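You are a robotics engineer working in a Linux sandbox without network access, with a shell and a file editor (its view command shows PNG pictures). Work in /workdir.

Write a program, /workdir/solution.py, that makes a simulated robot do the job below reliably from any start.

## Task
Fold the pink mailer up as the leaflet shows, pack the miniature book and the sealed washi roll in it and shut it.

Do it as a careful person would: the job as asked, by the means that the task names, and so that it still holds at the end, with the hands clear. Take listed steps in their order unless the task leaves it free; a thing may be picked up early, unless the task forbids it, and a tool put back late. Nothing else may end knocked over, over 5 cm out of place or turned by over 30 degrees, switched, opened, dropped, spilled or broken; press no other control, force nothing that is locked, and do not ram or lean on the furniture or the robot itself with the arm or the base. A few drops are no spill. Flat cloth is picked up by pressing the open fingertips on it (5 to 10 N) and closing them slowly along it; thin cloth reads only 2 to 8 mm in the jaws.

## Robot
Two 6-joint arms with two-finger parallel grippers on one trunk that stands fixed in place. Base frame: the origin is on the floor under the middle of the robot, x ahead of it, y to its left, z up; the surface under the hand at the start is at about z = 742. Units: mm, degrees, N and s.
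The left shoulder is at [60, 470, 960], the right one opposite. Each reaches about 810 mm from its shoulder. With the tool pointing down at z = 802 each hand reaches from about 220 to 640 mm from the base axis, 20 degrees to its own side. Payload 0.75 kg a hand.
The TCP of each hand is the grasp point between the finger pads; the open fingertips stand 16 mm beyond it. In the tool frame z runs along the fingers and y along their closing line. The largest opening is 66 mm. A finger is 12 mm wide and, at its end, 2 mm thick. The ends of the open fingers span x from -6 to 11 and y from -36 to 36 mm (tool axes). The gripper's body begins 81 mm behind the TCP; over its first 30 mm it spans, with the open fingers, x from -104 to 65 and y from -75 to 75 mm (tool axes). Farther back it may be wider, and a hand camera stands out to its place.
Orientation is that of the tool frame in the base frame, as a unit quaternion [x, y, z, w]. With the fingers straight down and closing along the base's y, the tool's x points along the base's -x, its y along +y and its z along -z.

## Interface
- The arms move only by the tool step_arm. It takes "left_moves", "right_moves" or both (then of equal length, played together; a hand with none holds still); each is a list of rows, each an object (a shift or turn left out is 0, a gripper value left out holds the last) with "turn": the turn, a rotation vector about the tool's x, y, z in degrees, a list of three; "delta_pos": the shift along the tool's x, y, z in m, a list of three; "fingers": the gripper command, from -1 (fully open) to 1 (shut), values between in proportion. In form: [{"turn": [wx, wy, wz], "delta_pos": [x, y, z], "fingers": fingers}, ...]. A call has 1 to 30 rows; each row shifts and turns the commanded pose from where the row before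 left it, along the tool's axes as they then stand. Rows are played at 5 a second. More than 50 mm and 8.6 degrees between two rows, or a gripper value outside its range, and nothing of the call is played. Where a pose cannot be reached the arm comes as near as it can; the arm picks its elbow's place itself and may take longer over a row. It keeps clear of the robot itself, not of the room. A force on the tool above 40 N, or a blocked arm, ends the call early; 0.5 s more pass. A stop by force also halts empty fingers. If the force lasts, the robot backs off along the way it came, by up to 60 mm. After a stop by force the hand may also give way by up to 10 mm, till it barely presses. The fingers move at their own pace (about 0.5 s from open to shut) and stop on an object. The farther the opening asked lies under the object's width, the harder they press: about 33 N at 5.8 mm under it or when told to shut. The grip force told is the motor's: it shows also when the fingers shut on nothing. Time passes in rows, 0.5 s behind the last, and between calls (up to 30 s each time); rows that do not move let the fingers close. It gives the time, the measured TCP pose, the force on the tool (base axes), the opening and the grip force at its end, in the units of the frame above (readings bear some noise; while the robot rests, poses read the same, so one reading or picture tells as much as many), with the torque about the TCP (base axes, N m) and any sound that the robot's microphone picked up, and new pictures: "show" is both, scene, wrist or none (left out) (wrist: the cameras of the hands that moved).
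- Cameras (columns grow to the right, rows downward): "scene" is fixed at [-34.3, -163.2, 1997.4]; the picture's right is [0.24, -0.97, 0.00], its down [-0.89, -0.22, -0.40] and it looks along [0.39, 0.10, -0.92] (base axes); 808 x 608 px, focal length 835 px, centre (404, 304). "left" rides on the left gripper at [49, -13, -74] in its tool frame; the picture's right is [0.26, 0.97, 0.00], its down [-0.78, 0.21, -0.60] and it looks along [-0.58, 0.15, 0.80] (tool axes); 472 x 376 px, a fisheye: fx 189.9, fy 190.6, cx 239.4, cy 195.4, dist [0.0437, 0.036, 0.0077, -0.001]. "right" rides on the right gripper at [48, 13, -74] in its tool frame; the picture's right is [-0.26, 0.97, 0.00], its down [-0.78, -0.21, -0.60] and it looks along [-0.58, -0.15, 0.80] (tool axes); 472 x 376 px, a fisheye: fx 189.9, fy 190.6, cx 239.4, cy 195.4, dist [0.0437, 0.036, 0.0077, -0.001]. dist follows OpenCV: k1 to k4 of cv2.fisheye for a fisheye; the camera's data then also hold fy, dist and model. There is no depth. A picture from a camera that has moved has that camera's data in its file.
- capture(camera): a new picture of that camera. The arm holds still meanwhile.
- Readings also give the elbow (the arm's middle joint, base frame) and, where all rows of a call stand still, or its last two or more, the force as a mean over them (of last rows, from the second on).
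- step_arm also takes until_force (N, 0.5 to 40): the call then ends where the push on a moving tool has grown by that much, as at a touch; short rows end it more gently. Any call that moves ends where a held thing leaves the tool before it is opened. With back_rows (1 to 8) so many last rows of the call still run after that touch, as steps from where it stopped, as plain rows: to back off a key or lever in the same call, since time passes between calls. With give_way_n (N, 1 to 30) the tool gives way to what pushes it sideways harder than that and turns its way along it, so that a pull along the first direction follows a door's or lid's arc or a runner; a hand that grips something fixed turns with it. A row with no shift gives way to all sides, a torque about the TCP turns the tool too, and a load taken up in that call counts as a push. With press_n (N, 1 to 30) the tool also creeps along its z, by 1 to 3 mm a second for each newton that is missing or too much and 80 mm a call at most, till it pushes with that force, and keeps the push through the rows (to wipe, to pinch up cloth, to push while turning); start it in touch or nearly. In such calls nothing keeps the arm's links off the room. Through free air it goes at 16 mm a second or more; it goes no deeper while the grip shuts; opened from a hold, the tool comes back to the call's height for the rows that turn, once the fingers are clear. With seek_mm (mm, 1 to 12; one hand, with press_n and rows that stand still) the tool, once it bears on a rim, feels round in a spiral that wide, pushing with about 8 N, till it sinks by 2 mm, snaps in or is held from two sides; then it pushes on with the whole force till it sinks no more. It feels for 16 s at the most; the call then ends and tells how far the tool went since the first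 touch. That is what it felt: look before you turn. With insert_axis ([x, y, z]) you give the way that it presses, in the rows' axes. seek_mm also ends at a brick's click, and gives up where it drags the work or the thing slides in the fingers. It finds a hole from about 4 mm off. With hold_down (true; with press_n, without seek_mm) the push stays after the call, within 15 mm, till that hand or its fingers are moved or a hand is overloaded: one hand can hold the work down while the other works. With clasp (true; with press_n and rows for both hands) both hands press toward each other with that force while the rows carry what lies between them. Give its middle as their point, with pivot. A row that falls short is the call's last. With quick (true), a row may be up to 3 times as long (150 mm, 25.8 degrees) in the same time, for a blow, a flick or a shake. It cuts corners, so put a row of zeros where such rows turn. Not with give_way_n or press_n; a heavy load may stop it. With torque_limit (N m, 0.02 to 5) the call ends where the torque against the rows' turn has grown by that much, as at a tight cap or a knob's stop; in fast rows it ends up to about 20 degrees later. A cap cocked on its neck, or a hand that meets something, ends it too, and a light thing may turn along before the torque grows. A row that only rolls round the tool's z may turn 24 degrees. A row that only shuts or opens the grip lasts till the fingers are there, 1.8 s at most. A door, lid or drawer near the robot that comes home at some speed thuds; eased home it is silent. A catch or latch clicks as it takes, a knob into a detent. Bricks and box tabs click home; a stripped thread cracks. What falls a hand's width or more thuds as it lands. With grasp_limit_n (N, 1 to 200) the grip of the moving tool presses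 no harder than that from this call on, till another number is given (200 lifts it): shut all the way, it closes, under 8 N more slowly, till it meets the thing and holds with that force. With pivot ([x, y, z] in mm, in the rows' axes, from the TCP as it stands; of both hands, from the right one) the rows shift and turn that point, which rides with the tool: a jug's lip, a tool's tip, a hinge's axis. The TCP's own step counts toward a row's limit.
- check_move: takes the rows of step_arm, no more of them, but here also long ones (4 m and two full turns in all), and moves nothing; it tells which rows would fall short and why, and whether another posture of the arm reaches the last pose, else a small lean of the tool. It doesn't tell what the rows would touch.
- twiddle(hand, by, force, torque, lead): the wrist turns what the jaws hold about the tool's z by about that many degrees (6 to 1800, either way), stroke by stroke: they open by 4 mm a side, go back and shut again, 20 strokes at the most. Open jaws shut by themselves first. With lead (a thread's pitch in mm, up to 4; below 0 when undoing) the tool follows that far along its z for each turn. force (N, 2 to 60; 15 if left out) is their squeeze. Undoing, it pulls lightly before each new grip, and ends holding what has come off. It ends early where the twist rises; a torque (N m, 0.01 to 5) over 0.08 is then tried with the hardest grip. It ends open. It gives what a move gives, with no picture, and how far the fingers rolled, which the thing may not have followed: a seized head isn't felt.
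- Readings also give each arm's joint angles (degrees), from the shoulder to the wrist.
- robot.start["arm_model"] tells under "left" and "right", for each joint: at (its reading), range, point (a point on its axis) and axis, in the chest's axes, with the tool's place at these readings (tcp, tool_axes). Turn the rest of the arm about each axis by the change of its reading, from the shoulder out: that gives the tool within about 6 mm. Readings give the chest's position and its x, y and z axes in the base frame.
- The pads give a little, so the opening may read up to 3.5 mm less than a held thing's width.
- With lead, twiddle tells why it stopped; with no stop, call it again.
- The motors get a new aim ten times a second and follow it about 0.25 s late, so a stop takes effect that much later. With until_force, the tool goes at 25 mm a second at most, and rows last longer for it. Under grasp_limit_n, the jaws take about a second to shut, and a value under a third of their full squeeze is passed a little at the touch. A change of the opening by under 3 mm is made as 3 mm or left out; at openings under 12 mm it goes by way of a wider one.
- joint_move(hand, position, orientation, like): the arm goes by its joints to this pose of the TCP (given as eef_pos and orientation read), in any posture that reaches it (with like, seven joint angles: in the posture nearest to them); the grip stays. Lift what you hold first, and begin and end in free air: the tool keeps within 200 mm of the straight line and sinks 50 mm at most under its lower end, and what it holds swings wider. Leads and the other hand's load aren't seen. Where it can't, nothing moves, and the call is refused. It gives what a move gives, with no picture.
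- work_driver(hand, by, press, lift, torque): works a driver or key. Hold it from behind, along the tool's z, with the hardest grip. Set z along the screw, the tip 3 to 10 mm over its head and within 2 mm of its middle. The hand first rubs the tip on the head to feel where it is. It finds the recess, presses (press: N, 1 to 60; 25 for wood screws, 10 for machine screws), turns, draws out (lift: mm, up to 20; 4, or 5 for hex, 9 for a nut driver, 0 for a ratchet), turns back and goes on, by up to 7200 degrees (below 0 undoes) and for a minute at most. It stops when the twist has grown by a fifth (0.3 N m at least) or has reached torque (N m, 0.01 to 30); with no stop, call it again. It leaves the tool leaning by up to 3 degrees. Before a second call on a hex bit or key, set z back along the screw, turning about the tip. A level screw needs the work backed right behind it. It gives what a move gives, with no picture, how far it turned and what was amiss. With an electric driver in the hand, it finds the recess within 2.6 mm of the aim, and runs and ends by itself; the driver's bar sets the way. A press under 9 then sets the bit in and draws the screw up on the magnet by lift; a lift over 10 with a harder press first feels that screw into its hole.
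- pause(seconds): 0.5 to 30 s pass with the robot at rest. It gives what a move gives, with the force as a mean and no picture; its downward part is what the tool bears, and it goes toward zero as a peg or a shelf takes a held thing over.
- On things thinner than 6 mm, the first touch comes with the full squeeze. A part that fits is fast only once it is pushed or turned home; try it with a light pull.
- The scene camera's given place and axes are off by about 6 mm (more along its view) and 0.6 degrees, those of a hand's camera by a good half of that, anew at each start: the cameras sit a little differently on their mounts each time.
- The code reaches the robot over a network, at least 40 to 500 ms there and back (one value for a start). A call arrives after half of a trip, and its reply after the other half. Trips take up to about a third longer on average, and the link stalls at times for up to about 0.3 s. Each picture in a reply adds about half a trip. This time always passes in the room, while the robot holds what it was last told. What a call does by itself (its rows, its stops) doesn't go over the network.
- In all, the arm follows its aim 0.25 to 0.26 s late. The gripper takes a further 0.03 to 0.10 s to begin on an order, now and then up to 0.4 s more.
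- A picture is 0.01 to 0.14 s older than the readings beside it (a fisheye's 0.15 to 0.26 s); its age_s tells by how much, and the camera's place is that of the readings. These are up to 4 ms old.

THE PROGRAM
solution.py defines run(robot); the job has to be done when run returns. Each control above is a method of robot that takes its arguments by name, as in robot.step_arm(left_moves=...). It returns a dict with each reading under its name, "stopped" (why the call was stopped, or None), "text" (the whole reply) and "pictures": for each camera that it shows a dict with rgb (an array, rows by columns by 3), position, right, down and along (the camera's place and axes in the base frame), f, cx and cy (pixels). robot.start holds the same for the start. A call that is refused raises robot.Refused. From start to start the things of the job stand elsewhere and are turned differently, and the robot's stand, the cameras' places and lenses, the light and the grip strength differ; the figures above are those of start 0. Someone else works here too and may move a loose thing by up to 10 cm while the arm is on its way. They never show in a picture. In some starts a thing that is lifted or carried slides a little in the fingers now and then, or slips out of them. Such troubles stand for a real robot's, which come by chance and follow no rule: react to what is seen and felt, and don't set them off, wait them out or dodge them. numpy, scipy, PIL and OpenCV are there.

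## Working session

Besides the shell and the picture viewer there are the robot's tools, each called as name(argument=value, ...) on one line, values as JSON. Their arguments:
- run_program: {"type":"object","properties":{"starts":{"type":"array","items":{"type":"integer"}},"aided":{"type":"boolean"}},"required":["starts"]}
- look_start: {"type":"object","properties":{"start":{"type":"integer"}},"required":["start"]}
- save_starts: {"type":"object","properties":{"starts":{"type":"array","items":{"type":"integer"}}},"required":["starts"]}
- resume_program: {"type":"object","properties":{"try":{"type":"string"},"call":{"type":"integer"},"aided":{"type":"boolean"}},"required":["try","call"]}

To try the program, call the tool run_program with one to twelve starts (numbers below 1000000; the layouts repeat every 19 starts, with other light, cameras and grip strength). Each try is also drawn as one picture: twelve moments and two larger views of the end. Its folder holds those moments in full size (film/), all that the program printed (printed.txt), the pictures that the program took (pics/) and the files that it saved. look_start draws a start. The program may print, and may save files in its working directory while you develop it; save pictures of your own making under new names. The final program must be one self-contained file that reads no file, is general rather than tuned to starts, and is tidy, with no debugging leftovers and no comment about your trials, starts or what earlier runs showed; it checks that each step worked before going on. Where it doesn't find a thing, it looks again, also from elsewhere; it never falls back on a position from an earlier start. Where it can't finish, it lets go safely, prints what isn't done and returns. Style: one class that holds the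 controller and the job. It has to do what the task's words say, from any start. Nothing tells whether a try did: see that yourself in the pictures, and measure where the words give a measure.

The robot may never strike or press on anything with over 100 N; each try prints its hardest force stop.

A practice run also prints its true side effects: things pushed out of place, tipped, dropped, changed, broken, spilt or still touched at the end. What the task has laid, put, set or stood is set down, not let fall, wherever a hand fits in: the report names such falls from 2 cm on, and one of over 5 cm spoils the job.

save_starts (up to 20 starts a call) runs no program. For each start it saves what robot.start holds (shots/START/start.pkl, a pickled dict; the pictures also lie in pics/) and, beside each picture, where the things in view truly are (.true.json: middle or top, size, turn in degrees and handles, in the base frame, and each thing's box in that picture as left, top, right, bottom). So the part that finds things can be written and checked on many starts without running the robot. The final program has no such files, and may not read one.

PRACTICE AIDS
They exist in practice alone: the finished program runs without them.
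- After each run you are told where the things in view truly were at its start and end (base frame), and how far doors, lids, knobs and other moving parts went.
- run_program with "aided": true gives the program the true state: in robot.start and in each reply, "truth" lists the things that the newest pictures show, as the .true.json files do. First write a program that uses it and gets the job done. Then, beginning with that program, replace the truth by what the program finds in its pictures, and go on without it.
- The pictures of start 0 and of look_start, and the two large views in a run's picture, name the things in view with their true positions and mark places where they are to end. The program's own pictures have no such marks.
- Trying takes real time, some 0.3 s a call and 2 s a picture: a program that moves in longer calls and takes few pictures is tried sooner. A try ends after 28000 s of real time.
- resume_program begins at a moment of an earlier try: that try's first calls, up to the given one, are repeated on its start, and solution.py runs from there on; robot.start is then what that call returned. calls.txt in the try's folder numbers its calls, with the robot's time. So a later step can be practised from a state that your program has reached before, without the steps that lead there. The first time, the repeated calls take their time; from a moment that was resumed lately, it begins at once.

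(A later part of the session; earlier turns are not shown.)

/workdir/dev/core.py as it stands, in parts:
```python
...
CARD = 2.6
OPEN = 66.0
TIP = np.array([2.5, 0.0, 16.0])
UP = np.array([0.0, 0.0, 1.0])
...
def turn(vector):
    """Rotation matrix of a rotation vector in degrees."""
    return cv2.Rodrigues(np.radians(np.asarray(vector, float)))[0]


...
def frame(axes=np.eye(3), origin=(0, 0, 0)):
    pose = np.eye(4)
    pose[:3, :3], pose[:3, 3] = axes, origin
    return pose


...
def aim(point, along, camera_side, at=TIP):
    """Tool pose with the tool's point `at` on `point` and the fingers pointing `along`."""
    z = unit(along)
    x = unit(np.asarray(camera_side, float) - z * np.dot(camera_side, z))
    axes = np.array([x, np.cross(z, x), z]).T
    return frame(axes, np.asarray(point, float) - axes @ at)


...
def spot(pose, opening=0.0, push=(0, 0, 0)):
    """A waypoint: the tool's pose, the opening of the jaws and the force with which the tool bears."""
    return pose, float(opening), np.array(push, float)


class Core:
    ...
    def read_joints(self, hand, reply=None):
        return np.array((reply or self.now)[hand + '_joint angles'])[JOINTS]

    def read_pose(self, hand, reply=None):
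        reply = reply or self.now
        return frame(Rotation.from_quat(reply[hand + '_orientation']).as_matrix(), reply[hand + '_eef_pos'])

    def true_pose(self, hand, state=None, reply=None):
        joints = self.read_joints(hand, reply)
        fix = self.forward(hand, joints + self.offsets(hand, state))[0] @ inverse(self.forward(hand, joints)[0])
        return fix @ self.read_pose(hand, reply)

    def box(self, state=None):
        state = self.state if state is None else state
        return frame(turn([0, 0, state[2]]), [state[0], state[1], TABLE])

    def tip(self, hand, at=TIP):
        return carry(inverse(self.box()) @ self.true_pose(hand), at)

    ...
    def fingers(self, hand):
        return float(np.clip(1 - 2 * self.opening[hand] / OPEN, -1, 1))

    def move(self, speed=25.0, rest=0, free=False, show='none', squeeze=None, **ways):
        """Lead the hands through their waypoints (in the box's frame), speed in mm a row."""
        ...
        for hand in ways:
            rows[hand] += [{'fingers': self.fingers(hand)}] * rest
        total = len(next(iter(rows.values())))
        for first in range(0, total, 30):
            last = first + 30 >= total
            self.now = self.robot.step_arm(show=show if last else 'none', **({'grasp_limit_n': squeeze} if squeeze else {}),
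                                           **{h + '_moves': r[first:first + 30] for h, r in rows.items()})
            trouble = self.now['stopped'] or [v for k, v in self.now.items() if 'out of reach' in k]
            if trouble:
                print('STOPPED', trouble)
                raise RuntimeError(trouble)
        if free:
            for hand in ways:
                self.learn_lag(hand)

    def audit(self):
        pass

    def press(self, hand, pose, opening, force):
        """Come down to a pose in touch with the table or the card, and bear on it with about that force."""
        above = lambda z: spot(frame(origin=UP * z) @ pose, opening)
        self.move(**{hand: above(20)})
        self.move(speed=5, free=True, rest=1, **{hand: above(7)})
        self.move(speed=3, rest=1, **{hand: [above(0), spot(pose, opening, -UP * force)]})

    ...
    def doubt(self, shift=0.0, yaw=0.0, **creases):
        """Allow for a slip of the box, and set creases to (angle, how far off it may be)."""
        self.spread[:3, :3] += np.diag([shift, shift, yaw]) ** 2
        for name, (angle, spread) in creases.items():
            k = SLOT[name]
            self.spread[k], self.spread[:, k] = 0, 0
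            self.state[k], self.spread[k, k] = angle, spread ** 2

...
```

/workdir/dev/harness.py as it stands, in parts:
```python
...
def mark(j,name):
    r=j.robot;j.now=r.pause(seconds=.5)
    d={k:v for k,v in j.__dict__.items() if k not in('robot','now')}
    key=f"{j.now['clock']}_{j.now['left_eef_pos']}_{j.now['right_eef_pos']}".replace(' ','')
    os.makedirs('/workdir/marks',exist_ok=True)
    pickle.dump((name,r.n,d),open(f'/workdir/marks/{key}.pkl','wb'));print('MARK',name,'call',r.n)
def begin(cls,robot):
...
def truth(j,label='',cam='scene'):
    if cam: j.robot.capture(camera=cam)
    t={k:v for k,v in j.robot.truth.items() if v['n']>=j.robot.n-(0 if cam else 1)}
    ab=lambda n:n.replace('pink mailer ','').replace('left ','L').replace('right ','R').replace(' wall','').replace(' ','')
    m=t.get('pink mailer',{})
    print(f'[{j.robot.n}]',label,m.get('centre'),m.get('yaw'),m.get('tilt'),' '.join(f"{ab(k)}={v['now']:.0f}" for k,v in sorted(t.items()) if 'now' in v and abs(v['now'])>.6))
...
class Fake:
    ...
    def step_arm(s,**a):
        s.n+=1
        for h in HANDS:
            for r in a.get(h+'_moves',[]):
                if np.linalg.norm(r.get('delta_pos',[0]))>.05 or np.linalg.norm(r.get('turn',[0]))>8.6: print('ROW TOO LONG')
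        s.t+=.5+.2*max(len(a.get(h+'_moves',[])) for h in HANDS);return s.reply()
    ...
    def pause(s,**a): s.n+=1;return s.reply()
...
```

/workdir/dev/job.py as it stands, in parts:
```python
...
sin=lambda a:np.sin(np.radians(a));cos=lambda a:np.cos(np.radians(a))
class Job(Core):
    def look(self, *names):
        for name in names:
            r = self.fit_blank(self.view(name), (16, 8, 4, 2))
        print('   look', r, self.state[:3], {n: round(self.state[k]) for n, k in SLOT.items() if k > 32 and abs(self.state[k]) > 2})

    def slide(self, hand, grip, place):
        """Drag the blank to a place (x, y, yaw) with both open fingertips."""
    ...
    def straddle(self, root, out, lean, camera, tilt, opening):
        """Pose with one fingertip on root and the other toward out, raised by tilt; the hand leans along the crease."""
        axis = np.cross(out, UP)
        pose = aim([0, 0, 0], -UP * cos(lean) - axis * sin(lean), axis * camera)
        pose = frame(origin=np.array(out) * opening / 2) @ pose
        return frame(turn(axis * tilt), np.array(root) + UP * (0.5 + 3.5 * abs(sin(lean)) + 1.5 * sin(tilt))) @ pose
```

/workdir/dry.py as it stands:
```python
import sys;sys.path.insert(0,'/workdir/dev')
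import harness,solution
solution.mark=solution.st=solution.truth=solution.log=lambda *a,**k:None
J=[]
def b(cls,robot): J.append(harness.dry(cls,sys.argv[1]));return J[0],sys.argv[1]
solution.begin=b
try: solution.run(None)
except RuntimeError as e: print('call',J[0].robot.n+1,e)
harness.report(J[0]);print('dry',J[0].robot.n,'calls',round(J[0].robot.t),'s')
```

View /workdir/start0/pics/000_scene.png

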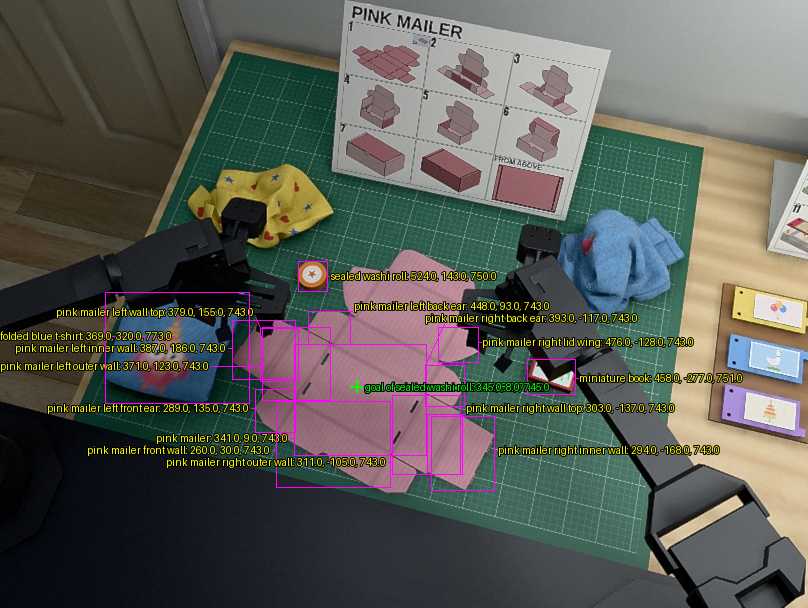

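```bash
cd /workdir && cat >> dev/job.py <<'EOF'

    def lever(self, hand, root, out, lean, camera, start, end, chord=61):
        """Hold the card down at root with one finger, take the panel's edge with the other and tilt the hand."""
        pose = lambda tilt, opening: self.straddle(root, out, lean, camera, tilt, opening)
        self.press(hand, pose(start, OPEN), OPEN, 14)
        self.note('pressed', hand)
        self.move(squeeze=8, rest=10, **{hand: spot(pose(start, chord), 0, -UP * 14)})
        self.note('shut', hand)
        chord = self.now[hand + '_opening']
        self.move(speed=8, rest=1, show='wrist', **{hand: [spot(pose(t, chord), 0, -UP * 14) for t in np.linspace(start, end, 8)[1:]]})
        self.note('tilted', hand)
        self.move(squeeze=200, rest=2, **{hand: spot(pose(end, OPEN), OPEN)})
        self.move(**{hand: [spot(pose(end, OPEN) @ frame(origin=[0, 0, -25]), OPEN), spot(frame(origin=UP * 70) @ pose(start, OPEN), OPEN)]})

    def note(self, label, hand):
        op = self.now[hand + '_opening']
        B = self.box()[:3, :3]
        t = [f"{x['name'][12:]}={x['now']:.0f}" for x in self.now.get('truth') or [] if abs(x.get('now', 0)) > .6] if self.now.get('pictures') else ''
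        print(f'  ({self.robot.n})', label, *[self.tip(hand, TIP + [0, s * op / 2, 0]) for s in (-1, 1)], 'op', op, 'g', self.now[hand + '_grip_force'],
              'F', B.T @ self.now[hand + '_ft_force'], 'T', (B.T @ self.now[hand + '_torque'] * 10), t)
EOF
cat > solution.py <<'EOF'
import sys; sys.path.insert(0,'/workdir/dev')
from job import *
from harness import *
def run(robot):
    j,at=begin(Job,robot)
    j.move(left=spot(aim([0,200,150],-UP,[-1,0,0]),OPEN))
    for k in range(2):
        j.lever('right',[0,-151,CARD],[0,-1,0],0,1,-1.7,45)
        truth(j,'inner','right')
    j.move(right=spot(aim([0,-250,150],-UP,[-1,0,0]),OPEN))
    j.move(left=spot(j.straddle([-51,40,100],[-1,0,0],15,1,0,OPEN),OPEN))
    for k in range(3):
        j.lever('left',[-51,40,CARD],[-1,0,0],15,1,-1.7,45)
        truth(j,'front','left')
    mark(j,'t')
EOF
python3 dry.py slid | tail -20
```

```text
  (25) tilted [  -0.  -151.     4.2] [  -0.  -151.     4.2] op 0.0 g 0 F [0. 0. 0.] T [0. 0. 0.] 
  (30) pressed [  -0.  -217.     1.1] [  -0.  -151.     3.1] op 66.0 g 0 F [0.  0.  2.7] T [0. 0. 0.] 
  (31) shut [  -0.  -181.5    2.2] [  -0.  -181.5    2.2] op 0.0 g 0 F [0. 0. 0.] T [0. 0. 0.] 
  (32) tilted [  -0.  -151.     4.2] [  -0.  -151.     4.2] op 0.0 g 0 F [0. 0. 0.] T [0. 0. 0.] 
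  (39) pressed [-117.   40.    2.] [-51.  40.   4.] op 66.0 g 0 F [0. 0. 0.] T [0. 0. 0.] 
  (40) shut [-81.5  40.    3.1] [-81.5  40.    3.1] op 0.0 g 0 F [0. 0. 0.] T [0. 0. 0.] 
  (41) tilted [-51.   40.    5.1] [-51.   40.    5.1] op 0.0 g 0 F [0. 0. 0.] T [0. 0. 0.] 
  (46) pressed [-117.   40.    2.] [-51.  40.   4.] op 66.0 g 0 F [0. 0. 0.] T [0. 0. 0.] 
  (47) shut [-81.5  40.    3.1] [-81.5  40.    3.1] op 0.0 g 0 F [0. 0. 0.] T [0. 0. 0.] 
  (48) tilted [-51.   40.    5.1] [-51.   40.    5.1] op 0.0 g 0 F [0. 0. 0.] T [0. 0. 0.] 
  (53) pressed [-117.   40.    2.] [-51.  40.   4.] op 66.0 g 0 F [0. 0. 0.] T [0. 0. 0.] 
  (54) shut [-81.5  40.    3.1] [-81.5  40.    3.1] op 0.0 g 0 F [0. 0. 0.] T [0. 0. 0.] 
  (55) tilted [-51.   40.    5.1] [-51.   40.    5.1] op 0.0 g 0 F [0. 0. 0.] T [0. 0. 0.] 
call hands lowL lowR xmin reachL reachR j5L j5R j6L j6R
25 [103 236  12 286 197  43  63  44 133 112]
32 [103 236  12 286 197  43  63  44 133 112]
41 [157   5 236 196  78 211  30  62 117 136]
48 [157   5 236 196  78 211  30  62 117 136]
55 [157   5 236 196  78 211  30  62 117 136]
dry 57 calls 81 s
```

resume_program(try="runs/020_start10", call=19, aided=true)

```text
start 10: the program crashed; ended at 73 s after 15 calls; force stops 0; side effects: mailer right inner is still touched; picture: runs/021_start10/film.png
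truly, at the start (base frame, mm): pink mailer middle [316.0, 61.0, 743.0], turned -92.0 degrees; miniature book middle [476.0, -193.0, 751.0], turned 166.0 degrees; pink mailer inside top [320.0, 61.0, 745.0], turned -92.0 degrees; sealed washi roll middle [553.0, 236.0, 750.0], turned -68.0 degrees; pink mailer left inner wall middle [322.0, 244.0, 743.0], turned to 0.0 degrees (shut 90.0, open 0.0); pink mailer left wall top middle [321.0, 212.0, 743.0], turned to 0.0 degrees (shut 90.0, open 0.0); pink mailer left back ear middle [402.0, 167.0, 743.0], turned to 0.0 degrees (shut 90.0, open 0.0); pink mailer left outer wall middle [320.0, 179.0, 743.0], turned to -0.0 degrees (shut 90.0, open 0.0); folded blue t-shirt middle [369.0, 420.0, 773.0], turned -89.0 degrees; pink mailer left lid wing middle [485.0, 154.0, 743.0], turned to 0.0 degrees (shut 90.0, open 0.0); pink mailer left front ear middle [238.0, 172.0, 743.0], turned to -0.0 degrees (shut 90.0, open 0.0); folded blue t-shirt middle [379.0, 424.0, 752.0], turned -91.0 degrees; pink mailer right wall top middle [311.0, -90.0, 743.0], turned to 0.0 degrees (shut 90.0, open 0.0); pink mailer right inner wall middle [310.0, -122.0, 743.0], turned to 0.0 degrees (shut 90.0, open 0.0); pink mailer right outer wall middle [312.0, -57.0, 743.0], turned to -0.0 degrees (shut 90.0, open 0.0); pink mailer right back ear middle [395.0, -50.0, 743.0], turned to 0.0 degrees (shut 90.0, open 0.0)
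truly, at the end (base frame, mm): pink mailer middle [347.0, 19.0, 744.0], turned -89.0 degrees; miniature book middle [476.0, -193.0, 751.0], turned 166.0 degrees; pink mailer inside top [351.0, 19.0, 745.0], turned -89.0 degrees; sealed washi roll middle [553.0, 236.0, 750.0], turned -68.0 degrees; pink mailer right inner wall middle [349.0, -146.0, 771.0], turned to 60.0 degrees (shut 90.0, open 0.0); pink mailer right wall top middle [349.0, -131.0, 744.0], turned to 6.1 degrees (shut 90.0, open 0.0); pink mailer right outer wall middle [348.0, -99.0, 744.0], turned to 0.2 degrees (shut 90.0, open 0.0); pink mailer right back ear middle [430.0, -88.0, 744.0], turned to 0.0 degrees (shut 90.0, open 0.0); pink mailer right front ear middle [266.0, -90.0, 744.0], turned to 0.0 degrees (shut 90.0, open 0.0); pink mailer left inner wall middle [345.0, 203.0, 744.0], turned to 0.0 degrees (shut 90.0, open 0.0); pink mailer left wall top middle [345.0, 170.0, 744.0], turned to 0.0 degrees (shut 90.0, open 0.0); pink mailer right lid wing middle [514.0, -77.0, 744.0], turned to 0.0 degrees (shut 90.0, open 0.0); pink mailer back wall middle [431.0, 20.0, 744.0], turned to -0.0 degrees (shut 90.0, open 0.0); pink mailer front wall middle [264.0, 18.0, 744.0], turned to 0.0 degrees (shut 90.0, open 0.0); pink mailer left outer wall middle [345.0, 137.0, 744.0], turned to 0.0 degrees (shut 90.0, open 0.0); pink mailer left back ear middle [428.0, 129.0, 744.0], turned to 0.0 degrees (shut 90.0, open 0.0)
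truly, parts that move: pink mailer left inner wall turns from 90 (shut) to 0 (open) degrees: 0 at the start, 0 to 0 on the way, 0 at the end; pink mailer left wall top turns from 90 (shut) to 0 (open) degrees: 0 at the start, 0 to 0 on the way, 0 at the end; pink mailer left back ear turns from 90 (shut) to 0 (open) degrees: 0 at the start, 0 to 0 on the way, 0 at the end; pink mailer left outer wall turns from 90 (shut) to 0 (open) degrees: -0 at the start, -0 to -0 on the way, 0 at the end; pink mailer left lid wing turns from 90 (shut) to 0 (open) degrees: 0 at the start, 0 to 0 on the way, 0 at the end; pink mailer left front ear turns from 90 (shut) to 0 (open) degrees: -0 at the start, -0 to -0 on the way, 0 at the end; pink mailer right wall top turns from 90 (shut) to 0 (open) degrees: 0 at the start, -0.4 to 6.1 on the way, 6.1 at the end; pink mailer right inner wall turns from 90 (shut) to 0 (open) degrees: 0 at the start, 0 to 65.6 on the way, 60 at the end
RESUME slid 0.2
  (23) pressed [   1.2 -215.6    0.8] [   1.7 -149.7    3.1] op 65.9 g 0.0 F [ 4.   3.2 16.4] T [ 4.   0.2 -0.2] 
  (24) shut [   0.8 -211.7    1.4] [   1.4 -150.6    3.2] op 61.1 g 7.9 F [-2.  -2.8 17.8] T [ 5.6  1.8 -0.3] 
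  (25) tilted [   1.  -191.6   45. ] [   1.3 -150.1    4.2] op 58.2 g 7.1 F [-1.4 -4.5 16.1] T [ 3.  -0.5 -0.9] ['right inner wall=45', 'right wall top=5']
[28] inner [347.0, 19.0, 744.0] -89.0 0 Rinner=18
  (31) pressed [  -0.2 -217.9    1.2] [  -0.2 -152.4    3.4] op 65.5 g 0.0 F [ 1.1 -0.9 18.6] T [4.5 0.7 0.6] 
  (32) shut [  -0.3 -205.     1.6] [  -0.  -152.7    3.4] op 52.3 g 6.5 F [-2.1 -1.5 16.5] T [ 4.8 -0.8  0.5] 
  (33) tilted [   0.  -187.5   39.8] [   0.2 -152.2    4.7] op 49.8 g 6.9 F [-4.  -5.9 16.5] T [ 2.9 -0.3 -0.2] ['right inner wall=66']
STOPPED stopped in row 2 (right hand): the held thing left the tool; the commanded pose is now the measured one
Traceback (most recent call last):
  File "solution.py", line 8, in run
    j.lever('right',[0,-151,CARD],[0,-1,0],0,1,-1.7,45)
    ~~~~~~~^^^^^^^^^^^^^^^^^^^^^^^^^^^^^^^^^^^^^^^^^^^^
  File "/workdir/dev/job.py", line 35, in lever
    self.move(squeeze=200, rest=2, **{hand: spot(pose(end, OPEN), OPEN)})
    ~~~~~~~~~^^^^^^^^^^^^^^^^^^^^^^^^^^^^^^^^^^^^^^^^^^^^^^^^^^^^^^^^^^^^
  File "/workdir/dev/core.py", line 267, in move
    raise RuntimeError(trouble)
RuntimeError: stopped in row 2 (right hand): the held thing left the tool; the commanded pose is now the measured one
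```

```bash
cd /workdir && python3 - <<'EOF'
import re
s=open('dev/core.py').read()
s=s.replace("""            if trouble:
                print('STOPPED', trouble)
                raise RuntimeError(trouble)
""","""            if trouble:
                print('STOPPED', trouble)
                for hand in ways:
                    self.take_stock(hand)
                raise RuntimeError(trouble)
""")
s=s.replace("""    def audit(self):""","""    def take_stock(self, hand):
        \"\"\"After a stop the arm's command is where it stands.\"\"\"
        self.command[hand], self.goal[hand], self.plan[hand] = self.read_pose(hand), self.true_pose(hand), self.read_joints(hand)
        self.push[hand], self.strain[hand] = np.zeros(3), np.zeros(6)

    def jaws(self, hand, opening, squeeze=None, rows=2):
        self.opening[hand] = opening
        self.now = self.robot.step_arm(**{hand + '_moves': [{'fingers': self.fingers(hand)}] * rows}, **({'grasp_limit_n': squeeze} if squeeze else {}))
        return self.now[hand + '_opening']

    def audit(self):""")
open('dev/core.py','w').write(s)
s=open('dev/job.py').read()
s=s.replace("""        self.move(squeeze=200, rest=2, **{hand: spot(pose(end, OPEN), OPEN)})
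        self.move(**{hand: [spot(pose(end, OPEN) @ frame(origin=[0, 0, -25]), OPEN), spot(frame(origin=UP * 70) @ pose(start, OPEN), OPEN)]})
""","""        self.move(speed=8, **{hand: spot(pose(end, chord), 0)})
        self.jaws(hand, OPEN)
        self.move(**{hand: [spot(pose(end, chord) @ frame(origin=[0, 0, -35]), OPEN), spot(frame(origin=UP * 70) @ pose(start, OPEN), OPEN)]})
""")
open('dev/job.py','w').write(s)
EOF
cat > solution.py <<'EOF'
import sys; sys.path.insert(0,'/workdir/dev')
from job import *
from harness import *
def run(robot):
    j,at=begin(Job,robot)
    j.move(left=spot(aim([0,200,150],-UP,[-1,0,0]),OPEN))
    for k in range(2):
        j.lever('right',[0,-151,CARD],[0,-1,0],0,1,-1.7,45)
        truth(j,'inner','right')
    j.move(right=spot(aim([0,-250,150],-UP,[-1,0,0]),OPEN))
    j.move(left=spot(j.straddle([-51,40,100],[-1,0,0],15,1,0,OPEN),OPEN))
    for k in range(4):
        j.lever('left',[-51,40,CARD],[-1,0,0],15,1,-1.7,45)
        truth(j,'front','left')
    mark(j,'t')
EOF
```

```text
(no output)
```

resume_program(try="runs/020_start10", call=19, aided=true)

```text
start 10: the program crashed; ended at 74 s after 16 calls; force stops 0; side effects: mailer right inner is still touched; picture: runs/022_start10/film.png
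truly, at the start (base frame, mm): pink mailer middle [316.0, 61.0, 743.0], turned -92.0 degrees; miniature book middle [476.0, -193.0, 751.0], turned 166.0 degrees; pink mailer inside top [320.0, 61.0, 745.0], turned -92.0 degrees; sealed washi roll middle [553.0, 236.0, 750.0], turned -68.0 degrees; pink mailer left inner wall middle [322.0, 244.0, 743.0], turned to 0.0 degrees (shut 90.0, open 0.0); pink mailer left wall top middle [321.0, 212.0, 743.0], turned to 0.0 degrees (shut 90.0, open 0.0); pink mailer left back ear middle [402.0, 167.0, 743.0], turned to 0.0 degrees (shut 90.0, open 0.0); pink mailer left outer wall middle [320.0, 179.0, 743.0], turned to -0.0 degrees (shut 90.0, open 0.0); folded blue t-shirt middle [369.0, 420.0, 773.0], turned -89.0 degrees; pink mailer left lid wing middle [485.0, 154.0, 743.0], turned to 0.0 degrees (shut 90.0, open 0.0); pink mailer left front ear middle [238.0, 172.0, 743.0], turned to -0.0 degrees (shut 90.0, open 0.0); folded blue t-shirt middle [379.0, 424.0, 752.0], turned -91.0 degrees; pink mailer right wall top middle [311.0, -90.0, 743.0], turned to 0.0 degrees (shut 90.0, open 0.0); pink mailer right inner wall middle [310.0, -122.0, 743.0], turned to 0.0 degrees (shut 90.0, open 0.0); pink mailer right outer wall middle [312.0, -57.0, 743.0], turned to -0.0 degrees (shut 90.0, open 0.0); pink mailer right back ear middle [395.0, -50.0, 743.0], turned to 0.0 degrees (shut 90.0, open 0.0)
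truly, at the end (base frame, mm): pink mailer middle [347.0, 21.0, 744.0], turned -89.0 degrees; miniature book middle [476.0, -193.0, 751.0], turned 166.0 degrees; pink mailer inside top [351.0, 21.0, 745.0], turned -89.0 degrees; sealed washi roll middle [553.0, 236.0, 750.0], turned -68.0 degrees; pink mailer right inner wall middle [350.0, -144.0, 771.0], turned to 63.6 degrees (shut 90.0, open 0.0); pink mailer right wall top middle [350.0, -130.0, 744.0], turned to 5.0 degrees (shut 90.0, open 0.0); pink mailer right outer wall middle [349.0, -97.0, 743.0], turned to -0.0 degrees (shut 90.0, open 0.0); pink mailer right back ear middle [431.0, -86.0, 744.0], turned to 0.0 degrees (shut 90.0, open 0.0); pink mailer right front ear middle [267.0, -89.0, 744.0], turned to 0.0 degrees (shut 90.0, open 0.0); pink mailer left inner wall middle [344.0, 204.0, 744.0], turned to -0.0 degrees (shut 90.0, open 0.0); pink mailer left wall top middle [345.0, 172.0, 744.0], turned to -0.0 degrees (shut 90.0, open 0.0); pink mailer right lid wing middle [515.0, -75.0, 744.0], turned to 0.0 degrees (shut 90.0, open 0.0); pink mailer back wall middle [431.0, 22.0, 744.0], turned to 0.0 degrees (shut 90.0, open 0.0); pink mailer front wall middle [264.0, 19.0, 744.0], turned to 0.0 degrees (shut 90.0, open 0.0); pink mailer left outer wall middle [345.0, 139.0, 744.0], turned to 0.0 degrees (shut 90.0, open 0.0); pink mailer left back ear middle [427.0, 131.0, 744.0], turned to 0.0 degrees (shut 90.0, open 0.0)
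truly, parts that move: pink mailer left inner wall turns from 90 (shut) to 0 (open) degrees: 0 at the start, 0 to 0 on the way, -0 at the end; pink mailer left wall top turns from 90 (shut) to 0 (open) degrees: 0 at the start, 0 to 0 on the way, -0 at the end; pink mailer left back ear turns from 90 (shut) to 0 (open) degrees: 0 at the start, 0 to 0 on the way, 0 at the end; pink mailer left outer wall turns from 90 (shut) to 0 (open) degrees: -0 at the start, -0 to -0 on the way, 0 at the end; pink mailer left lid wing turns from 90 (shut) to 0 (open) degrees: 0 at the start, 0 to 0 on the way, 0 at the end; pink mailer left front ear turns from 90 (shut) to 0 (open) degrees: -0 at the start, -0 to -0 on the way, 0 at the end; pink mailer right wall top turns from 90 (shut) to 0 (open) degrees: 0 at the start, -0.3 to 6.2 on the way, 5 at the end; pink mailer right inner wall turns from 90 (shut) to 0 (open) degrees: 0 at the start, 0 to 64.6 on the way, 63.6 at the end
RESUME slid 0.2
  (23) pressed [   1.3 -215.4    0.8] [   1.8 -149.6    3.3] op 65.9 g 0.2 F [ 4.6  5.4 18.2] T [ 1.   1.2 -0.7] 
  (24) shut [   1.4 -211.5    1.4] [   2.  -150.1    3.3] op 61.5 g 7.3 F [-1.8 -2.7 16.1] T [ 5.3 -0.3  0.1] 
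  (25) tilted [   1.7 -191.7   45.2] [   2.1 -150.1    4.5] op 58.2 g 7.1 F [-1.4 -4.7 15.4] T [ 3.7 -0.9 -0.2] ['right inner wall=44', 'right wall top=6']
[29] inner [347.0, 20.0, 744.0] -89.0 0 Rinner=18
  (32) pressed [  -0.5 -217.6    1.3] [  -0.5 -151.7    3.3] op 65.9 g 0.0 F [ 2.3  2.4 18.7] T [ 5.5  2.1 -0.1] 
  (33) shut [  -1.  -205.4    1.5] [  -0.8 -152.7    3.4] op 52.7 g 7.4 F [-1.7 -2.5 16.8] T [ 4.5 -0.4  0.2] 
  (34) tilted [  -0.4 -188.1   40.2] [  -0.4 -152.5    4.8] op 50.2 g 7.3 F [-2.5 -5.9 18.3] T [ 2.7 -0.1 -0.3] ['right inner wall=65']
STOPPED stopped in row 3 (right hand): the held thing left the tool; the commanded pose is now the measured one
Traceback (most recent call last):
  File "solution.py", line 8, in run
    j.lever('right',[0,-151,CARD],[0,-1,0],0,1,-1.7,45)
    ~~~~~~~^^^^^^^^^^^^^^^^^^^^^^^^^^^^^^^^^^^^^^^^^^^^
  File "/workdir/dev/job.py", line 35, in lever
    self.move(speed=8, **{hand: spot(pose(end, chord), 0)})
    ~~~~~~~~~^^^^^^^^^^^^^^^^^^^^^^^^^^^^^^^^^^^^^^^^^^^^^^
  File "/workdir/dev/core.py", line 269, in move
    raise RuntimeError(trouble)
RuntimeError: stopped in row 3 (right hand): the held thing left the tool; the commanded pose is now the measured one
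```

```bash
cd /workdir && python3 - <<'EOF'
s=open('dev/job.py').read()
s=s.replace("""        self.move(speed=8, **{hand: spot(pose(end, chord), 0)})
        self.jaws(hand, OPEN)
        self.move(**{hand: [spot(pose(end, chord) @ frame(origin=[0, 0, -35]), OPEN), spot(frame(origin=UP * 70) @ pose(start, OPEN), OPEN)]})
""","""        self.opening[hand] = min(chord + 4, OPEN)
        self.move(**{hand: [spot(pose(end, chord), self.opening[hand]), spot(frame(origin=UP * 3) @ pose(end, OPEN), OPEN),
                            spot(pose(end, OPEN) @ frame(origin=[0, 0, -35]), OPEN), spot(frame(origin=UP * 70) @ pose(start, OPEN), OPEN)]})
""")
open('dev/job.py','w').write(s)
EOF
```

```text
(no output)
```

resume_program(try="runs/020_start10", call=19, aided=true)

```text
start 10: the program crashed; ended at 85 s after 20 calls; force stops 0; side effects: mailer front is still touched; picture: runs/023_start10/film.png
truly, at the start (base frame, mm): pink mailer middle [316.0, 61.0, 743.0], turned -92.0 degrees; miniature book middle [476.0, -193.0, 751.0], turned 166.0 degrees; pink mailer inside top [320.0, 61.0, 745.0], turned -92.0 degrees; sealed washi roll middle [553.0, 236.0, 750.0], turned -68.0 degrees; pink mailer left inner wall middle [322.0, 244.0, 743.0], turned to 0.0 degrees (shut 90.0, open 0.0); pink mailer left wall top middle [321.0, 212.0, 743.0], turned to 0.0 degrees (shut 90.0, open 0.0); pink mailer left back ear middle [402.0, 167.0, 743.0], turned to 0.0 degrees (shut 90.0, open 0.0); pink mailer left outer wall middle [320.0, 179.0, 743.0], turned to -0.0 degrees (shut 90.0, open 0.0); folded blue t-shirt middle [369.0, 420.0, 773.0], turned -89.0 degrees; pink mailer left lid wing middle [485.0, 154.0, 743.0], turned to 0.0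 degrees (shut 90.0, open 0.0); pink mailer left front ear middle [238.0, 172.0, 743.0], turned to -0.0 degrees (shut 90.0, open 0.0); folded blue t-shirt middle [379.0, 424.0, 752.0], turned -91.0 degrees; pink mailer right wall top middle [311.0, -90.0, 743.0], turned to 0.0 degrees (shut 90.0, open 0.0); pink mailer right inner wall middle [310.0, -122.0, 743.0], turned to 0.0 degrees (shut 90.0, open 0.0); pink mailer right outer wall middle [312.0, -57.0, 743.0], turned to -0.0 degrees (shut 90.0, open 0.0); pink mailer right back ear middle [395.0, -50.0, 743.0], turned to 0.0 degrees (shut 90.0, open 0.0)
truly, at the end (base frame, mm): pink mailer middle [348.0, 42.0, 744.0], turned -89.0 degrees; miniature book middle [476.0, -193.0, 751.0], turned 166.0 degrees; pink mailer inside top [352.0, 42.0, 745.0], turned -89.0 degrees; sealed washi roll middle [553.0, 236.0, 750.0], turned -68.0 degrees; pink mailer front wall middle [265.0, 40.0, 744.0], turned to 0.0 degrees (shut 90.0, open 0.0); pink mailer left front ear middle [264.0, 149.0, 744.0], turned to 0.1 degrees (shut 90.0, open 0.0); pink mailer right front ear middle [268.0, -69.0, 744.0], turned to 0.0 degrees (shut 90.0, open 0.0); pink mailer left outer wall middle [346.0, 160.0, 744.0], turned to 0.4 degrees (shut 90.0, open 0.0); pink mailer left wall top middle [345.0, 193.0, 744.0], turned to 0.0 degrees (shut 90.0, open 0.0); pink mailer right outer wall middle [351.0, -76.0, 744.0], turned to 0.5 degrees (shut 90.0, open 0.0); pink mailer back wall middle [432.0, 43.0, 744.0], turned to -0.0 degrees (shut 90.0, open 0.0); pink mailer right inner wall middle [352.0, -137.0, 759.0], turned to 30.1 degrees (shut 90.0, open 0.0); pink mailer left inner wall middle [345.0, 225.0, 744.0], turned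 to 0.0 degrees (shut 90.0, open 0.0); pink mailer right wall top middle [351.0, -109.0, 744.0], turned to -0.4 degrees (shut 90.0, open 0.0); pink mailer left back ear middle [428.0, 152.0, 744.0], turned to 0.2 degrees (shut 90.0, open 0.0); pink mailer right back ear middle [433.0, -65.0, 744.0], turned to 0.0 degrees (shut 90.0, open 0.0)
truly, parts that move: pink mailer left inner wall turns from 90 (shut) to 0 (open) degrees: 0 at the start, 0 to 0 on the way, 0 at the end; pink mailer left wall top turns from 90 (shut) to 0 (open) degrees: 0 at the start, 0 to 0 on the way, 0 at the end; pink mailer left back ear turns from 90 (shut) to 0 (open) degrees: 0 at the start, 0 to 0.2 on the way, 0.2 at the end; pink mailer left outer wall turns from 90 (shut) to 0 (open) degrees: -0 at the start, -0 to 0.4 on the way, 0.4 at the end; pink mailer left lid wing turns from 90 (shut) to 0 (open) degrees: 0 at the start, 0 to 0.4 on the way, 0.4 at the end; pink mailer left front ear turns from 90 (shut) to 0 (open) degrees: -0 at the start, -0 to 0.1 on the way, 0.1 at the end; pink mailer right wall top turns from 90 (shut) to 0 (open) degrees: 0 at the start, -0.4 to 5.3 on the way, -0.4 at the end; pink mailer right inner wall turns from 90 (shut) to 0 (open) degrees: 0 at the start, 0 to 64.7 on the way, 30.1 at the end
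RESUME slid 0.2
  (23) pressed [   1.2 -215.6    0.8] [   1.7 -149.7    3.1] op 65.9 g 0.0 F [ 4.   3.2 16.4] T [ 4.   0.2 -0.2] 
  (24) shut [   0.8 -211.7    1.4] [   1.4 -150.6    3.2] op 61.1 g 7.9 F [-2.  -2.8 17.8] T [ 5.6  1.8 -0.3] 
  (25) tilted [   1.  -191.6   45. ] [   1.3 -150.1    4.2] op 58.2 g 7.1 F [-1.4 -4.5 16.1] T [ 3.  -0.5 -0.9] ['right inner wall=45', 'right wall top=5']
[27] inner [348.0, 19.0, 744.0] -89.0 0 Rinner=18
  (30) pressed [  -2.1 -218.     1.2] [  -2.1 -152.9    3.2] op 65.1 g 0.1 F [-2.2 -2.1 20.3] T [5.3 0.9 0.8] 
  (31) shut [  -2.3 -205.7    1.9] [  -2.4 -153.     3.4] op 52.7 g 6.8 F [-3.7 -4.4 17.7] T [ 5.4 -0.2 -0.6] 
  (32) tilted [  -1.6 -188.2   40.2] [  -1.6 -152.7    4.7] op 50.2 g 7.3 F [-3.7 -3.8 16.6] T [ 0.4  0.2 -1.1] ['right inner wall=65']
[34] inner [348.0, 42.0, 744.0] -89.0 0 Rinner=30
STOPPED ["row 5 (row 5: the arm would meet the robot's body; short by 5.0 mm and 1.0 degrees)"]
Traceback (most recent call last):
  File "solution.py", line 13, in run
    j.lever('left',[-51,40,CARD],[-1,0,0],15,1,-1.7,45)
    ~~~~~~~^^^^^^^^^^^^^^^^^^^^^^^^^^^^^^^^^^^^^^^^^^^^
  File "/workdir/dev/job.py", line 28, in lever
    self.press(hand, pose(start, OPEN), OPEN, 14)
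    ~~~~~~~~~~^^^^^^^^^^^^^^^^^^^^^^^^^^^^^^^^^^^
  File "/workdir/dev/core.py", line 292, in press
    self.move(speed=3, rest=1, **{hand: [above(0), spot(pose, opening, -UP * force)]})
    ~~~~~~~~~^^^^^^^^^^^^^^^^^^^^^^^^^^^^^^^^^^^^^^^^^^^^^^^^^^^^^^^^^^^^^^^^^^^^^^^^^
  File "/workdir/dev/core.py", line 269, in move
    raise RuntimeError(trouble)
RuntimeError: ["row 5 (row 5: the arm would meet the robot's body; short by 5.0 mm and 1.0 degrees)"]
```

```bash
cd /workdir && python3 - <<'EOF'
s=open('dev/job.py').read()
s=s.replace("""        self.opening[hand] = min(chord + 4, OPEN)
        self.move(**{hand: [spot(pose(end, chord), self.opening[hand]), spot(frame(origin=UP * 3) @ pose(end, OPEN), OPEN),
                            spot(pose(end, OPEN) @ frame(origin=[0, 0, -35]), OPEN), spot(frame(origin=UP * 70) @ pose(start, OPEN), OPEN)]})
""","""        self.opening[hand] = min(chord + 3, OPEN)
        self.move(speed=2, rest=3, **{hand: spot(pose(end, OPEN), OPEN, -UP * 14)})
        self.move(**{hand: [spot(frame(origin=UP * 3) @ pose(end, OPEN), OPEN),
                            spot(pose(end, OPEN) @ frame(origin=[0, 0, -35]), OPEN), spot(frame(origin=UP * 70) @ pose(start, OPEN), OPEN)]})
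""")
s+='''
    def pusher(self, crease, out, length, angle, tilt, lean, camera, opening, overlap=8, off=0):
        """Pose in which the outer finger's flat face bears on a panel standing at that angle; tilt leans the hand outward."""
        out = np.array(out, float)
        axis = np.cross(out, UP)
        pose = frame(turn(-axis * tilt)) @ frame(origin=-out * opening / 2) @ aim([0, 0, 0], -UP * cos(lean) - axis * sin(lean), axis * camera)
        ray = lambda a: out * cos(a) + UP * sin(a)
        tip = ray(angle) * length + ray(angle - 90) * CARD / 2 - ray(max(angle, 90 - tilt)) * overlap + ray(-tilt) * off
        return frame(origin=np.array([*crease, CARD / 2]) + tip) @ pose
'''
open('dev/job.py','w').write(s)
EOF
cat > solution.py <<'EOF'
import sys; sys.path.insert(0,'/workdir/dev')
from job import *
from harness import *
def run(robot):
    j,at=begin(Job,robot)
    if at=='slid':
        j.slide('left',aim([0,40,CARD+.5],-UP,[-1,0,0]),np.array([368,10,0.]))
        j.look('left','right');mark(j,'slid2')
    j.move(left=spot(j.straddle([-51,40,100],[-1,0,0],15,1,0,OPEN),OPEN))
    j.lever('left',[-51,40,CARD],[-1,0,0],15,1,-1.7,45)
    j.doubt(3,2,front=(18,4));j.look('left','right');truth(j,'front',None)
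    hold=aim([35,-45,CARD+1],[-.1,.5,-1],[0,-1,0])
    j.move(right=spot(frame(origin=UP*80)@hold,0))
    j.press('right',hold,0,12)
    mark(j,'held')
    rest=18
    P=lambda a,op=40,**k:spot(j.pusher((-54,40),(-1,0,0),58.5,a,8,15,1,op,**k),op)
    for top in (60,90,90,120,150,170):
        a=P(rest,off=6,overlap=12)
        j.move(left=[spot(frame(origin=UP*50)@a[0],40),a])
        j.move(speed=5,rest=2,show='wrist',left=[P(x,off=-2*(x<50),overlap=12) for x in np.arange(rest,top+.1,(top-rest)/12)])
        j.note(f'top {top}','left')
        if top==90 and rest>40:
            j.robot.pause(seconds=20)
        j.move(speed=8,rest=2,show='wrist',left=[P(x,off=3,overlap=12) for x in np.linspace(top,.6*(top-15)-15,6)])
        j.note('back','left')
        rest=([t['now'] for t in j.now.get('truth',[]) if t['name'].endswith('front wall')] or [.6*(top-15)])[0]
        j.move(left=spot(frame(origin=UP*50)@P(rest,off=12)[0],40))
    mark(j,'t')
EOF
python3 dry.py slid | grep -v "^  (" | tail -20
```

```text
   look None [368.  10.   0.] {}
   look None [368.  10.   0.] {'front': 18}
call hands lowL lowR xmin reachL reachR j5L j5R j6L j6R
30 [111   5 236 219  60 210  33  62 118 124]
31 [127   7 236 269  61 210  83  62 120 124]
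59 [  8  77  53 237 142 112  34  43 131 106]
dry 61 calls 102 s
```

resume_program(try="runs/020_start10", call=19, aided=true)

```text
start 10: the program crashed; ended at 85 s after 24 calls; force stops 0; side effects: mailer is still touched; picture: runs/024_start10/film.png
truly, at the start (base frame, mm): pink mailer middle [316.0, 61.0, 743.0], turned -92.0 degrees; miniature book middle [476.0, -193.0, 751.0], turned 166.0 degrees; pink mailer inside top [320.0, 61.0, 745.0], turned -92.0 degrees; sealed washi roll middle [553.0, 236.0, 750.0], turned -68.0 degrees; pink mailer left inner wall middle [322.0, 244.0, 743.0], turned to 0.0 degrees (shut 90.0, open 0.0); pink mailer left wall top middle [321.0, 212.0, 743.0], turned to 0.0 degrees (shut 90.0, open 0.0); pink mailer left back ear middle [402.0, 167.0, 743.0], turned to 0.0 degrees (shut 90.0, open 0.0); pink mailer left outer wall middle [320.0, 179.0, 743.0], turned to -0.0 degrees (shut 90.0, open 0.0); folded blue t-shirt middle [369.0, 420.0, 773.0], turned -89.0 degrees; pink mailer left lid wing middle [485.0, 154.0, 743.0], turned to 0.0 degrees (shut 90.0, open 0.0); pink mailer left front ear middle [238.0, 172.0, 743.0], turned to -0.0 degrees (shut 90.0, open 0.0); folded blue t-shirt middle [379.0, 424.0, 752.0], turned -91.0 degrees; pink mailer right wall top middle [311.0, -90.0, 743.0], turned to 0.0 degrees (shut 90.0, open 0.0); pink mailer right inner wall middle [310.0, -122.0, 743.0], turned to 0.0 degrees (shut 90.0, open 0.0); pink mailer right outer wall middle [312.0, -57.0, 743.0], turned to -0.0 degrees (shut 90.0, open 0.0); pink mailer right back ear middle [395.0, -50.0, 743.0], turned to 0.0 degrees (shut 90.0, open 0.0)
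truly, at the end (base frame, mm): pink mailer middle [363.0, 10.0, 743.0], turned -89.0 degrees; miniature book middle [476.0, -193.0, 751.0], turned 166.0 degrees; pink mailer inside top [367.0, 10.0, 745.0], turned -89.0 degrees; sealed washi roll middle [553.0, 236.0, 750.0], turned -68.0 degrees; pink mailer front wall middle [280.0, 9.0, 746.0], turned to 4.0 degrees (shut 90.0, open 0.0); pink mailer back wall middle [446.0, 11.0, 743.0], turned to -0.0 degrees (shut 90.0, open 0.0); pink mailer right back ear middle [446.0, -98.0, 744.0], turned to 0.0 degrees (shut 90.0, open 0.0); pink mailer left front ear middle [279.0, 117.0, 745.0], turned to 0.0 degrees (shut 90.0, open 0.0); pink mailer right outer wall middle [364.0, -108.0, 744.0], turned to 0.0 degrees (shut 90.0, open 0.0); pink mailer right wall top middle [365.0, -141.0, 744.0], turned to 0.0 degrees (shut 90.0, open 0.0); pink mailer left outer wall middle [361.0, 128.0, 744.0], turned to 0.1 degrees (shut 90.0, open 0.0); pink mailer right front ear middle [282.0, -100.0, 745.0], turned to 0.0 degrees (shut 90.0, open 0.0); pink mailer right lid wing middle [530.0, -87.0, 744.0], turned to 0.0 degrees (shut 90.0, open 0.0); pink mailer right inner wall middle [365.0, -173.0, 744.0], turned to 0.0 degrees (shut 90.0, open 0.0); pink mailer lid middle [528.0, 12.0, 744.0], turned to 0.0 degrees (shut 90.0, open 0.0); pink mailer left wall top middle [361.0, 161.0, 744.0], turned to -0.0 degrees (shut 90.0, open 0.0)
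truly, parts that move: pink mailer left inner wall turns from 90 (shut) to 0 (open) degrees: 0 at the start, 0 to 0 on the way, -0 at the end; pink mailer left wall top turns from 90 (shut) to 0 (open) degrees: 0 at the start, 0 to 0 on the way, -0 at the end; pink mailer left back ear turns from 90 (shut) to 0 (open) degrees: 0 at the start, 0 to 0 on the way, 0 at the end; pink mailer left outer wall turns from 90 (shut) to 0 (open) degrees: -0 at the start, -0 to 0.1 on the way, 0.1 at the end; pink mailer left lid wing turns from 90 (shut) to 0 (open) degrees: 0 at the start, 0 to 0 on the way, 0 at the end; pink mailer left front ear turns from 90 (shut) to 0 (open) degrees: -0 at the start, -0 to -0 on the way, 0 at the end; pink mailer right wall top turns from 90 (shut) to 0 (open) degrees: 0 at the start, 0 to 0 on the way, 0 at the end; pink mailer right inner wall turns from 90 (shut) to 0 (open) degrees: 0 at the start, 0 to 0 on the way, 0 at the end
RESUME slid 0.2
   look (131, 0.22) [357.7   5.5  -0.4] {}
MARK slid2 call 27
  (31) pressed [-118.8   42.     0.2] [-53.   40.8   2.4] op 65.9 g 0.1 F [ 0.1  2.1 16.8] T [-0.7 -6.5  0.7] 
  (32) shut [-111.3   42.3    0.7] [-53.5  41.6   2.5] op 57.8 g 6.0 F [-1.8  5.  14.9] T [-0.4 -5.3  0.9] 
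  (33) tilted [-79.5  44.9  21.8] [-61.2  45.5   3.9] op 25.6 g 0.0 F [-4.5  3.7  2.9] T [-0.4 -2.   0.3] ['front wall=4']
   look (136, 0.29) [360.1   3.6  -0.5] {'front': 13}
[37] front [361.0, 8.0, 744.0] -89.0 0 front=4
MARK held call 42
STOPPED ["row 4 (row 4: the arm would meet the robot's body; short by 8.0 mm and 0.0 degrees)"]
Traceback (most recent call last):
  File "solution.py", line 20, in run
    j.move(left=[spot(frame(origin=UP*50)@a[0],40),a])
    ~~~~~~^^^^^^^^^^^^^^^^^^^^^^^^^^^^^^^^^^^^^^^^^^^^
  File "/workdir/dev/core.py", line 269, in move
    raise RuntimeError(trouble)
RuntimeError: ["row 4 (row 4: the arm would meet the robot's body; short by 8.0 mm and 0.0 degrees)"]
```

```bash
cd /workdir && python3 - <<'EOF'
s=open('dev/job.py').read()
s=s.replace("start, end, chord=61):","start, end, chord=61, force=14, squeeze=8):").replace("OPEN, 14)","OPEN, force)").replace("UP * 14","UP * force").replace("squeeze=8, rest=10","squeeze=squeeze, rest=10")
open('dev/job.py','w').write(s)
s=open('solution.py').read()
s=s.replace("15,1,-1.7,45)","5,1,-1.7,45,force=20,squeeze=12)").replace("op=40","op=66").replace("a,8,15,1","a,4,15,1").replace(",40),a]",",66),a]").replace("[0],40))","[0],66))").replace("off=12","off=8").replace("[35,-45,CARD+1]","[35,-60,CARD+1]")
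s=s.replace("P=lambda a,op=66,**k:spot(j.pusher((-54,40),(-1,0,0),58.5,a,4,15,1,op,**k),op)","""def P(a,**k):
        op=np.interp(a,[90,130],[66,25])
        return spot(j.pusher((-54,40),(-1,0,0),58.5,a,4,15,1,op,**k),op)""")
open('solution.py','w').write(s)
EOF
python3 dry.py slid2 | grep -v "^  (" | tail -20
```

```text
   look None [357.7   5.5  -0.4] {'front': 18}
call hands lowL lowR xmin reachL reachR j5L j5R j6L j6R
33 [ 85  10 236 209  35 210  45  62 125 124]
34 [104  12 236 259  36 210  93  62 126 124]
62 [  8  79  53 258 140 134  37  40 129 102]
dry 64 calls 90 s
```

resume_program(try="runs/024_start10", call=27, aided=true)

```text
start 10: the program crashed; ended at 69 s after 6 calls; force stops 0; side effects: mailer is still touched; picture: runs/025_start10/film.png
truly, at the start (base frame, mm): pink mailer middle [316.0, 61.0, 743.0], turned -92.0 degrees; miniature book middle [476.0, -193.0, 751.0], turned 166.0 degrees; pink mailer inside top [320.0, 61.0, 745.0], turned -92.0 degrees; sealed washi roll middle [553.0, 236.0, 750.0], turned -68.0 degrees; pink mailer left inner wall middle [322.0, 244.0, 743.0], turned to 0.0 degrees (shut 90.0, open 0.0); pink mailer left wall top middle [321.0, 212.0, 743.0], turned to 0.0 degrees (shut 90.0, open 0.0); pink mailer left back ear middle [402.0, 167.0, 743.0], turned to 0.0 degrees (shut 90.0, open 0.0); pink mailer left outer wall middle [320.0, 179.0, 743.0], turned to -0.0 degrees (shut 90.0, open 0.0); folded blue t-shirt middle [369.0, 420.0, 773.0], turned -89.0 degrees; pink mailer left lid wing middle [485.0, 154.0, 743.0], turned to 0.0 degrees (shut 90.0, open 0.0); pink mailer left front ear middle [238.0, 172.0, 743.0], turned to -0.0 degrees (shut 90.0, open 0.0); folded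 blue t-shirt middle [379.0, 424.0, 752.0], turned -91.0 degrees; pink mailer right wall top middle [311.0, -90.0, 743.0], turned to 0.0 degrees (shut 90.0, open 0.0); pink mailer right inner wall middle [310.0, -122.0, 743.0], turned to 0.0 degrees (shut 90.0, open 0.0); pink mailer right outer wall middle [312.0, -57.0, 743.0], turned to -0.0 degrees (shut 90.0, open 0.0); pink mailer right back ear middle [395.0, -50.0, 743.0], turned to 0.0 degrees (shut 90.0, open 0.0)
truly, at the end (base frame, mm): pink mailer middle [345.0, 19.0, 746.0], turned -89.0 degrees; miniature book middle [476.0, -193.0, 751.0], turned 166.0 degrees; pink mailer inside top [349.0, 20.0, 748.0], turned -89.0 degrees; sealed washi roll middle [553.0, 236.0, 750.0], turned -68.0 degrees; pink mailer front wall middle [263.0, 18.0, 754.0], turned to 14.4 degrees (shut 90.0, open 0.0); pink mailer left front ear middle [263.0, 127.0, 754.0], turned to 0.0 degrees (shut 90.0, open 0.0); pink mailer left outer wall middle [344.0, 137.0, 746.0], turned to 0.3 degrees (shut 90.0, open 0.0); pink mailer left wall top middle [343.0, 170.0, 746.0], turned to -0.0 degrees (shut 90.0, open 0.0); pink mailer back wall middle [429.0, 21.0, 745.0], turned to 0.0 degrees (shut 90.0, open 0.0); pink mailer left back ear middle [426.0, 129.0, 745.0], turned to 0.3 degrees (shut 90.0, open 0.0); pink mailer right front ear middle [266.0, -90.0, 754.0], turned to 0.0 degrees (shut 90.0, open 0.0); pink mailer left inner wall middle [343.0, 203.0, 746.0], turned to -0.0 degrees (shut 90.0, open 0.0); pink mailer right outer wall middle [347.0, -99.0, 746.0], turned to 0.0 degrees (shut 90.0, open 0.0); pink mailer right inner wall middle [348.0, -164.0, 746.0], turned to 0.1 degrees (shut 90.0, open 0.0);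 pink mailer right wall top middle [347.0, -131.0, 746.0], turned to 0.1 degrees (shut 90.0, open 0.0); pink mailer right back ear middle [429.0, -88.0, 745.0], turned to 0.0 degrees (shut 90.0, open 0.0)
truly, parts that move: pink mailer left inner wall turns from 90 (shut) to 0 (open) degrees: 0 at the start, 0 to 0 on the way, -0 at the end; pink mailer left wall top turns from 90 (shut) to 0 (open) degrees: 0 at the start, 0 to 0 on the way, -0 at the end; pink mailer left back ear turns from 90 (shut) to 0 (open) degrees: 0 at the start, 0 to 0.3 on the way, 0.3 at the end; pink mailer left outer wall turns from 90 (shut) to 0 (open) degrees: -0 at the start, -0 to 0.3 on the way, 0.3 at the end; pink mailer left lid wing turns from 90 (shut) to 0 (open) degrees: 0 at the start, 0 to 0 on the way, 0 at the end; pink mailer left front ear turns from 90 (shut) to 0 (open) degrees: -0 at the start, -0 to -0 on the way, 0 at the end; pink mailer right wall top turns from 90 (shut) to 0 (open) degrees: 0 at the start, 0 to 0.1 on the way, 0.1 at the end; pink mailer right inner wall turns from 90 (shut) to 0 (open) degrees: 0 at the start, 0 to 0.1 on the way, 0.1 at the end
RESUME slid2 0.3
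  (31) pressed [-119.3   40.    -0.9] [-53.4  39.    1.1] op 65.9 g 0.0 F [ 0.7 -0.9 21.9] T [ 1.9 -6.7  0.6] 
  (32) shut [-111.6   40.2   -0.7] [-54.4  39.3   1.2] op 57.3 g 10.4 F [-0.4 -1.5 18.3] T [ 1.9 -5.9 -0.3] 
STOPPED stopped in row 15 (left hand): the held thing left the tool; the commanded pose is now the measured one
Traceback (most recent call last):
  File "solution.py", line 10, in run
    j.lever('left',[-51,40,CARD],[-1,0,0],5,1,-1.7,45,force=20,squeeze=12)
    ~~~~~~~^^^^^^^^^^^^^^^^^^^^^^^^^^^^^^^^^^^^^^^^^^^^^^^^^^^^^^^^^^^^^^^
  File "/workdir/dev/job.py", line 33, in lever
    self.move(speed=8, rest=1, show='wrist', **{hand: [spot(pose(t, chord), 0, -UP * force) for t in np.linspace(start, end, 8)[1:]]})
    ~~~~~~~~~^^^^^^^^^^^^^^^^^^^^^^^^^^^^^^^^^^^^^^^^^^^^^^^^^^^^^^^^^^^^^^^^^^^^^^^^^^^^^^^^^^^^^^^^^^^^^^^^^^^^^^^^^^^^^^^^^^^^^^^^^
  File "/workdir/dev/core.py", line 269, in move
    raise RuntimeError(trouble)
RuntimeError: stopped in row 15 (left hand): the held thing left the tool; the commanded pose is now the measured one
```

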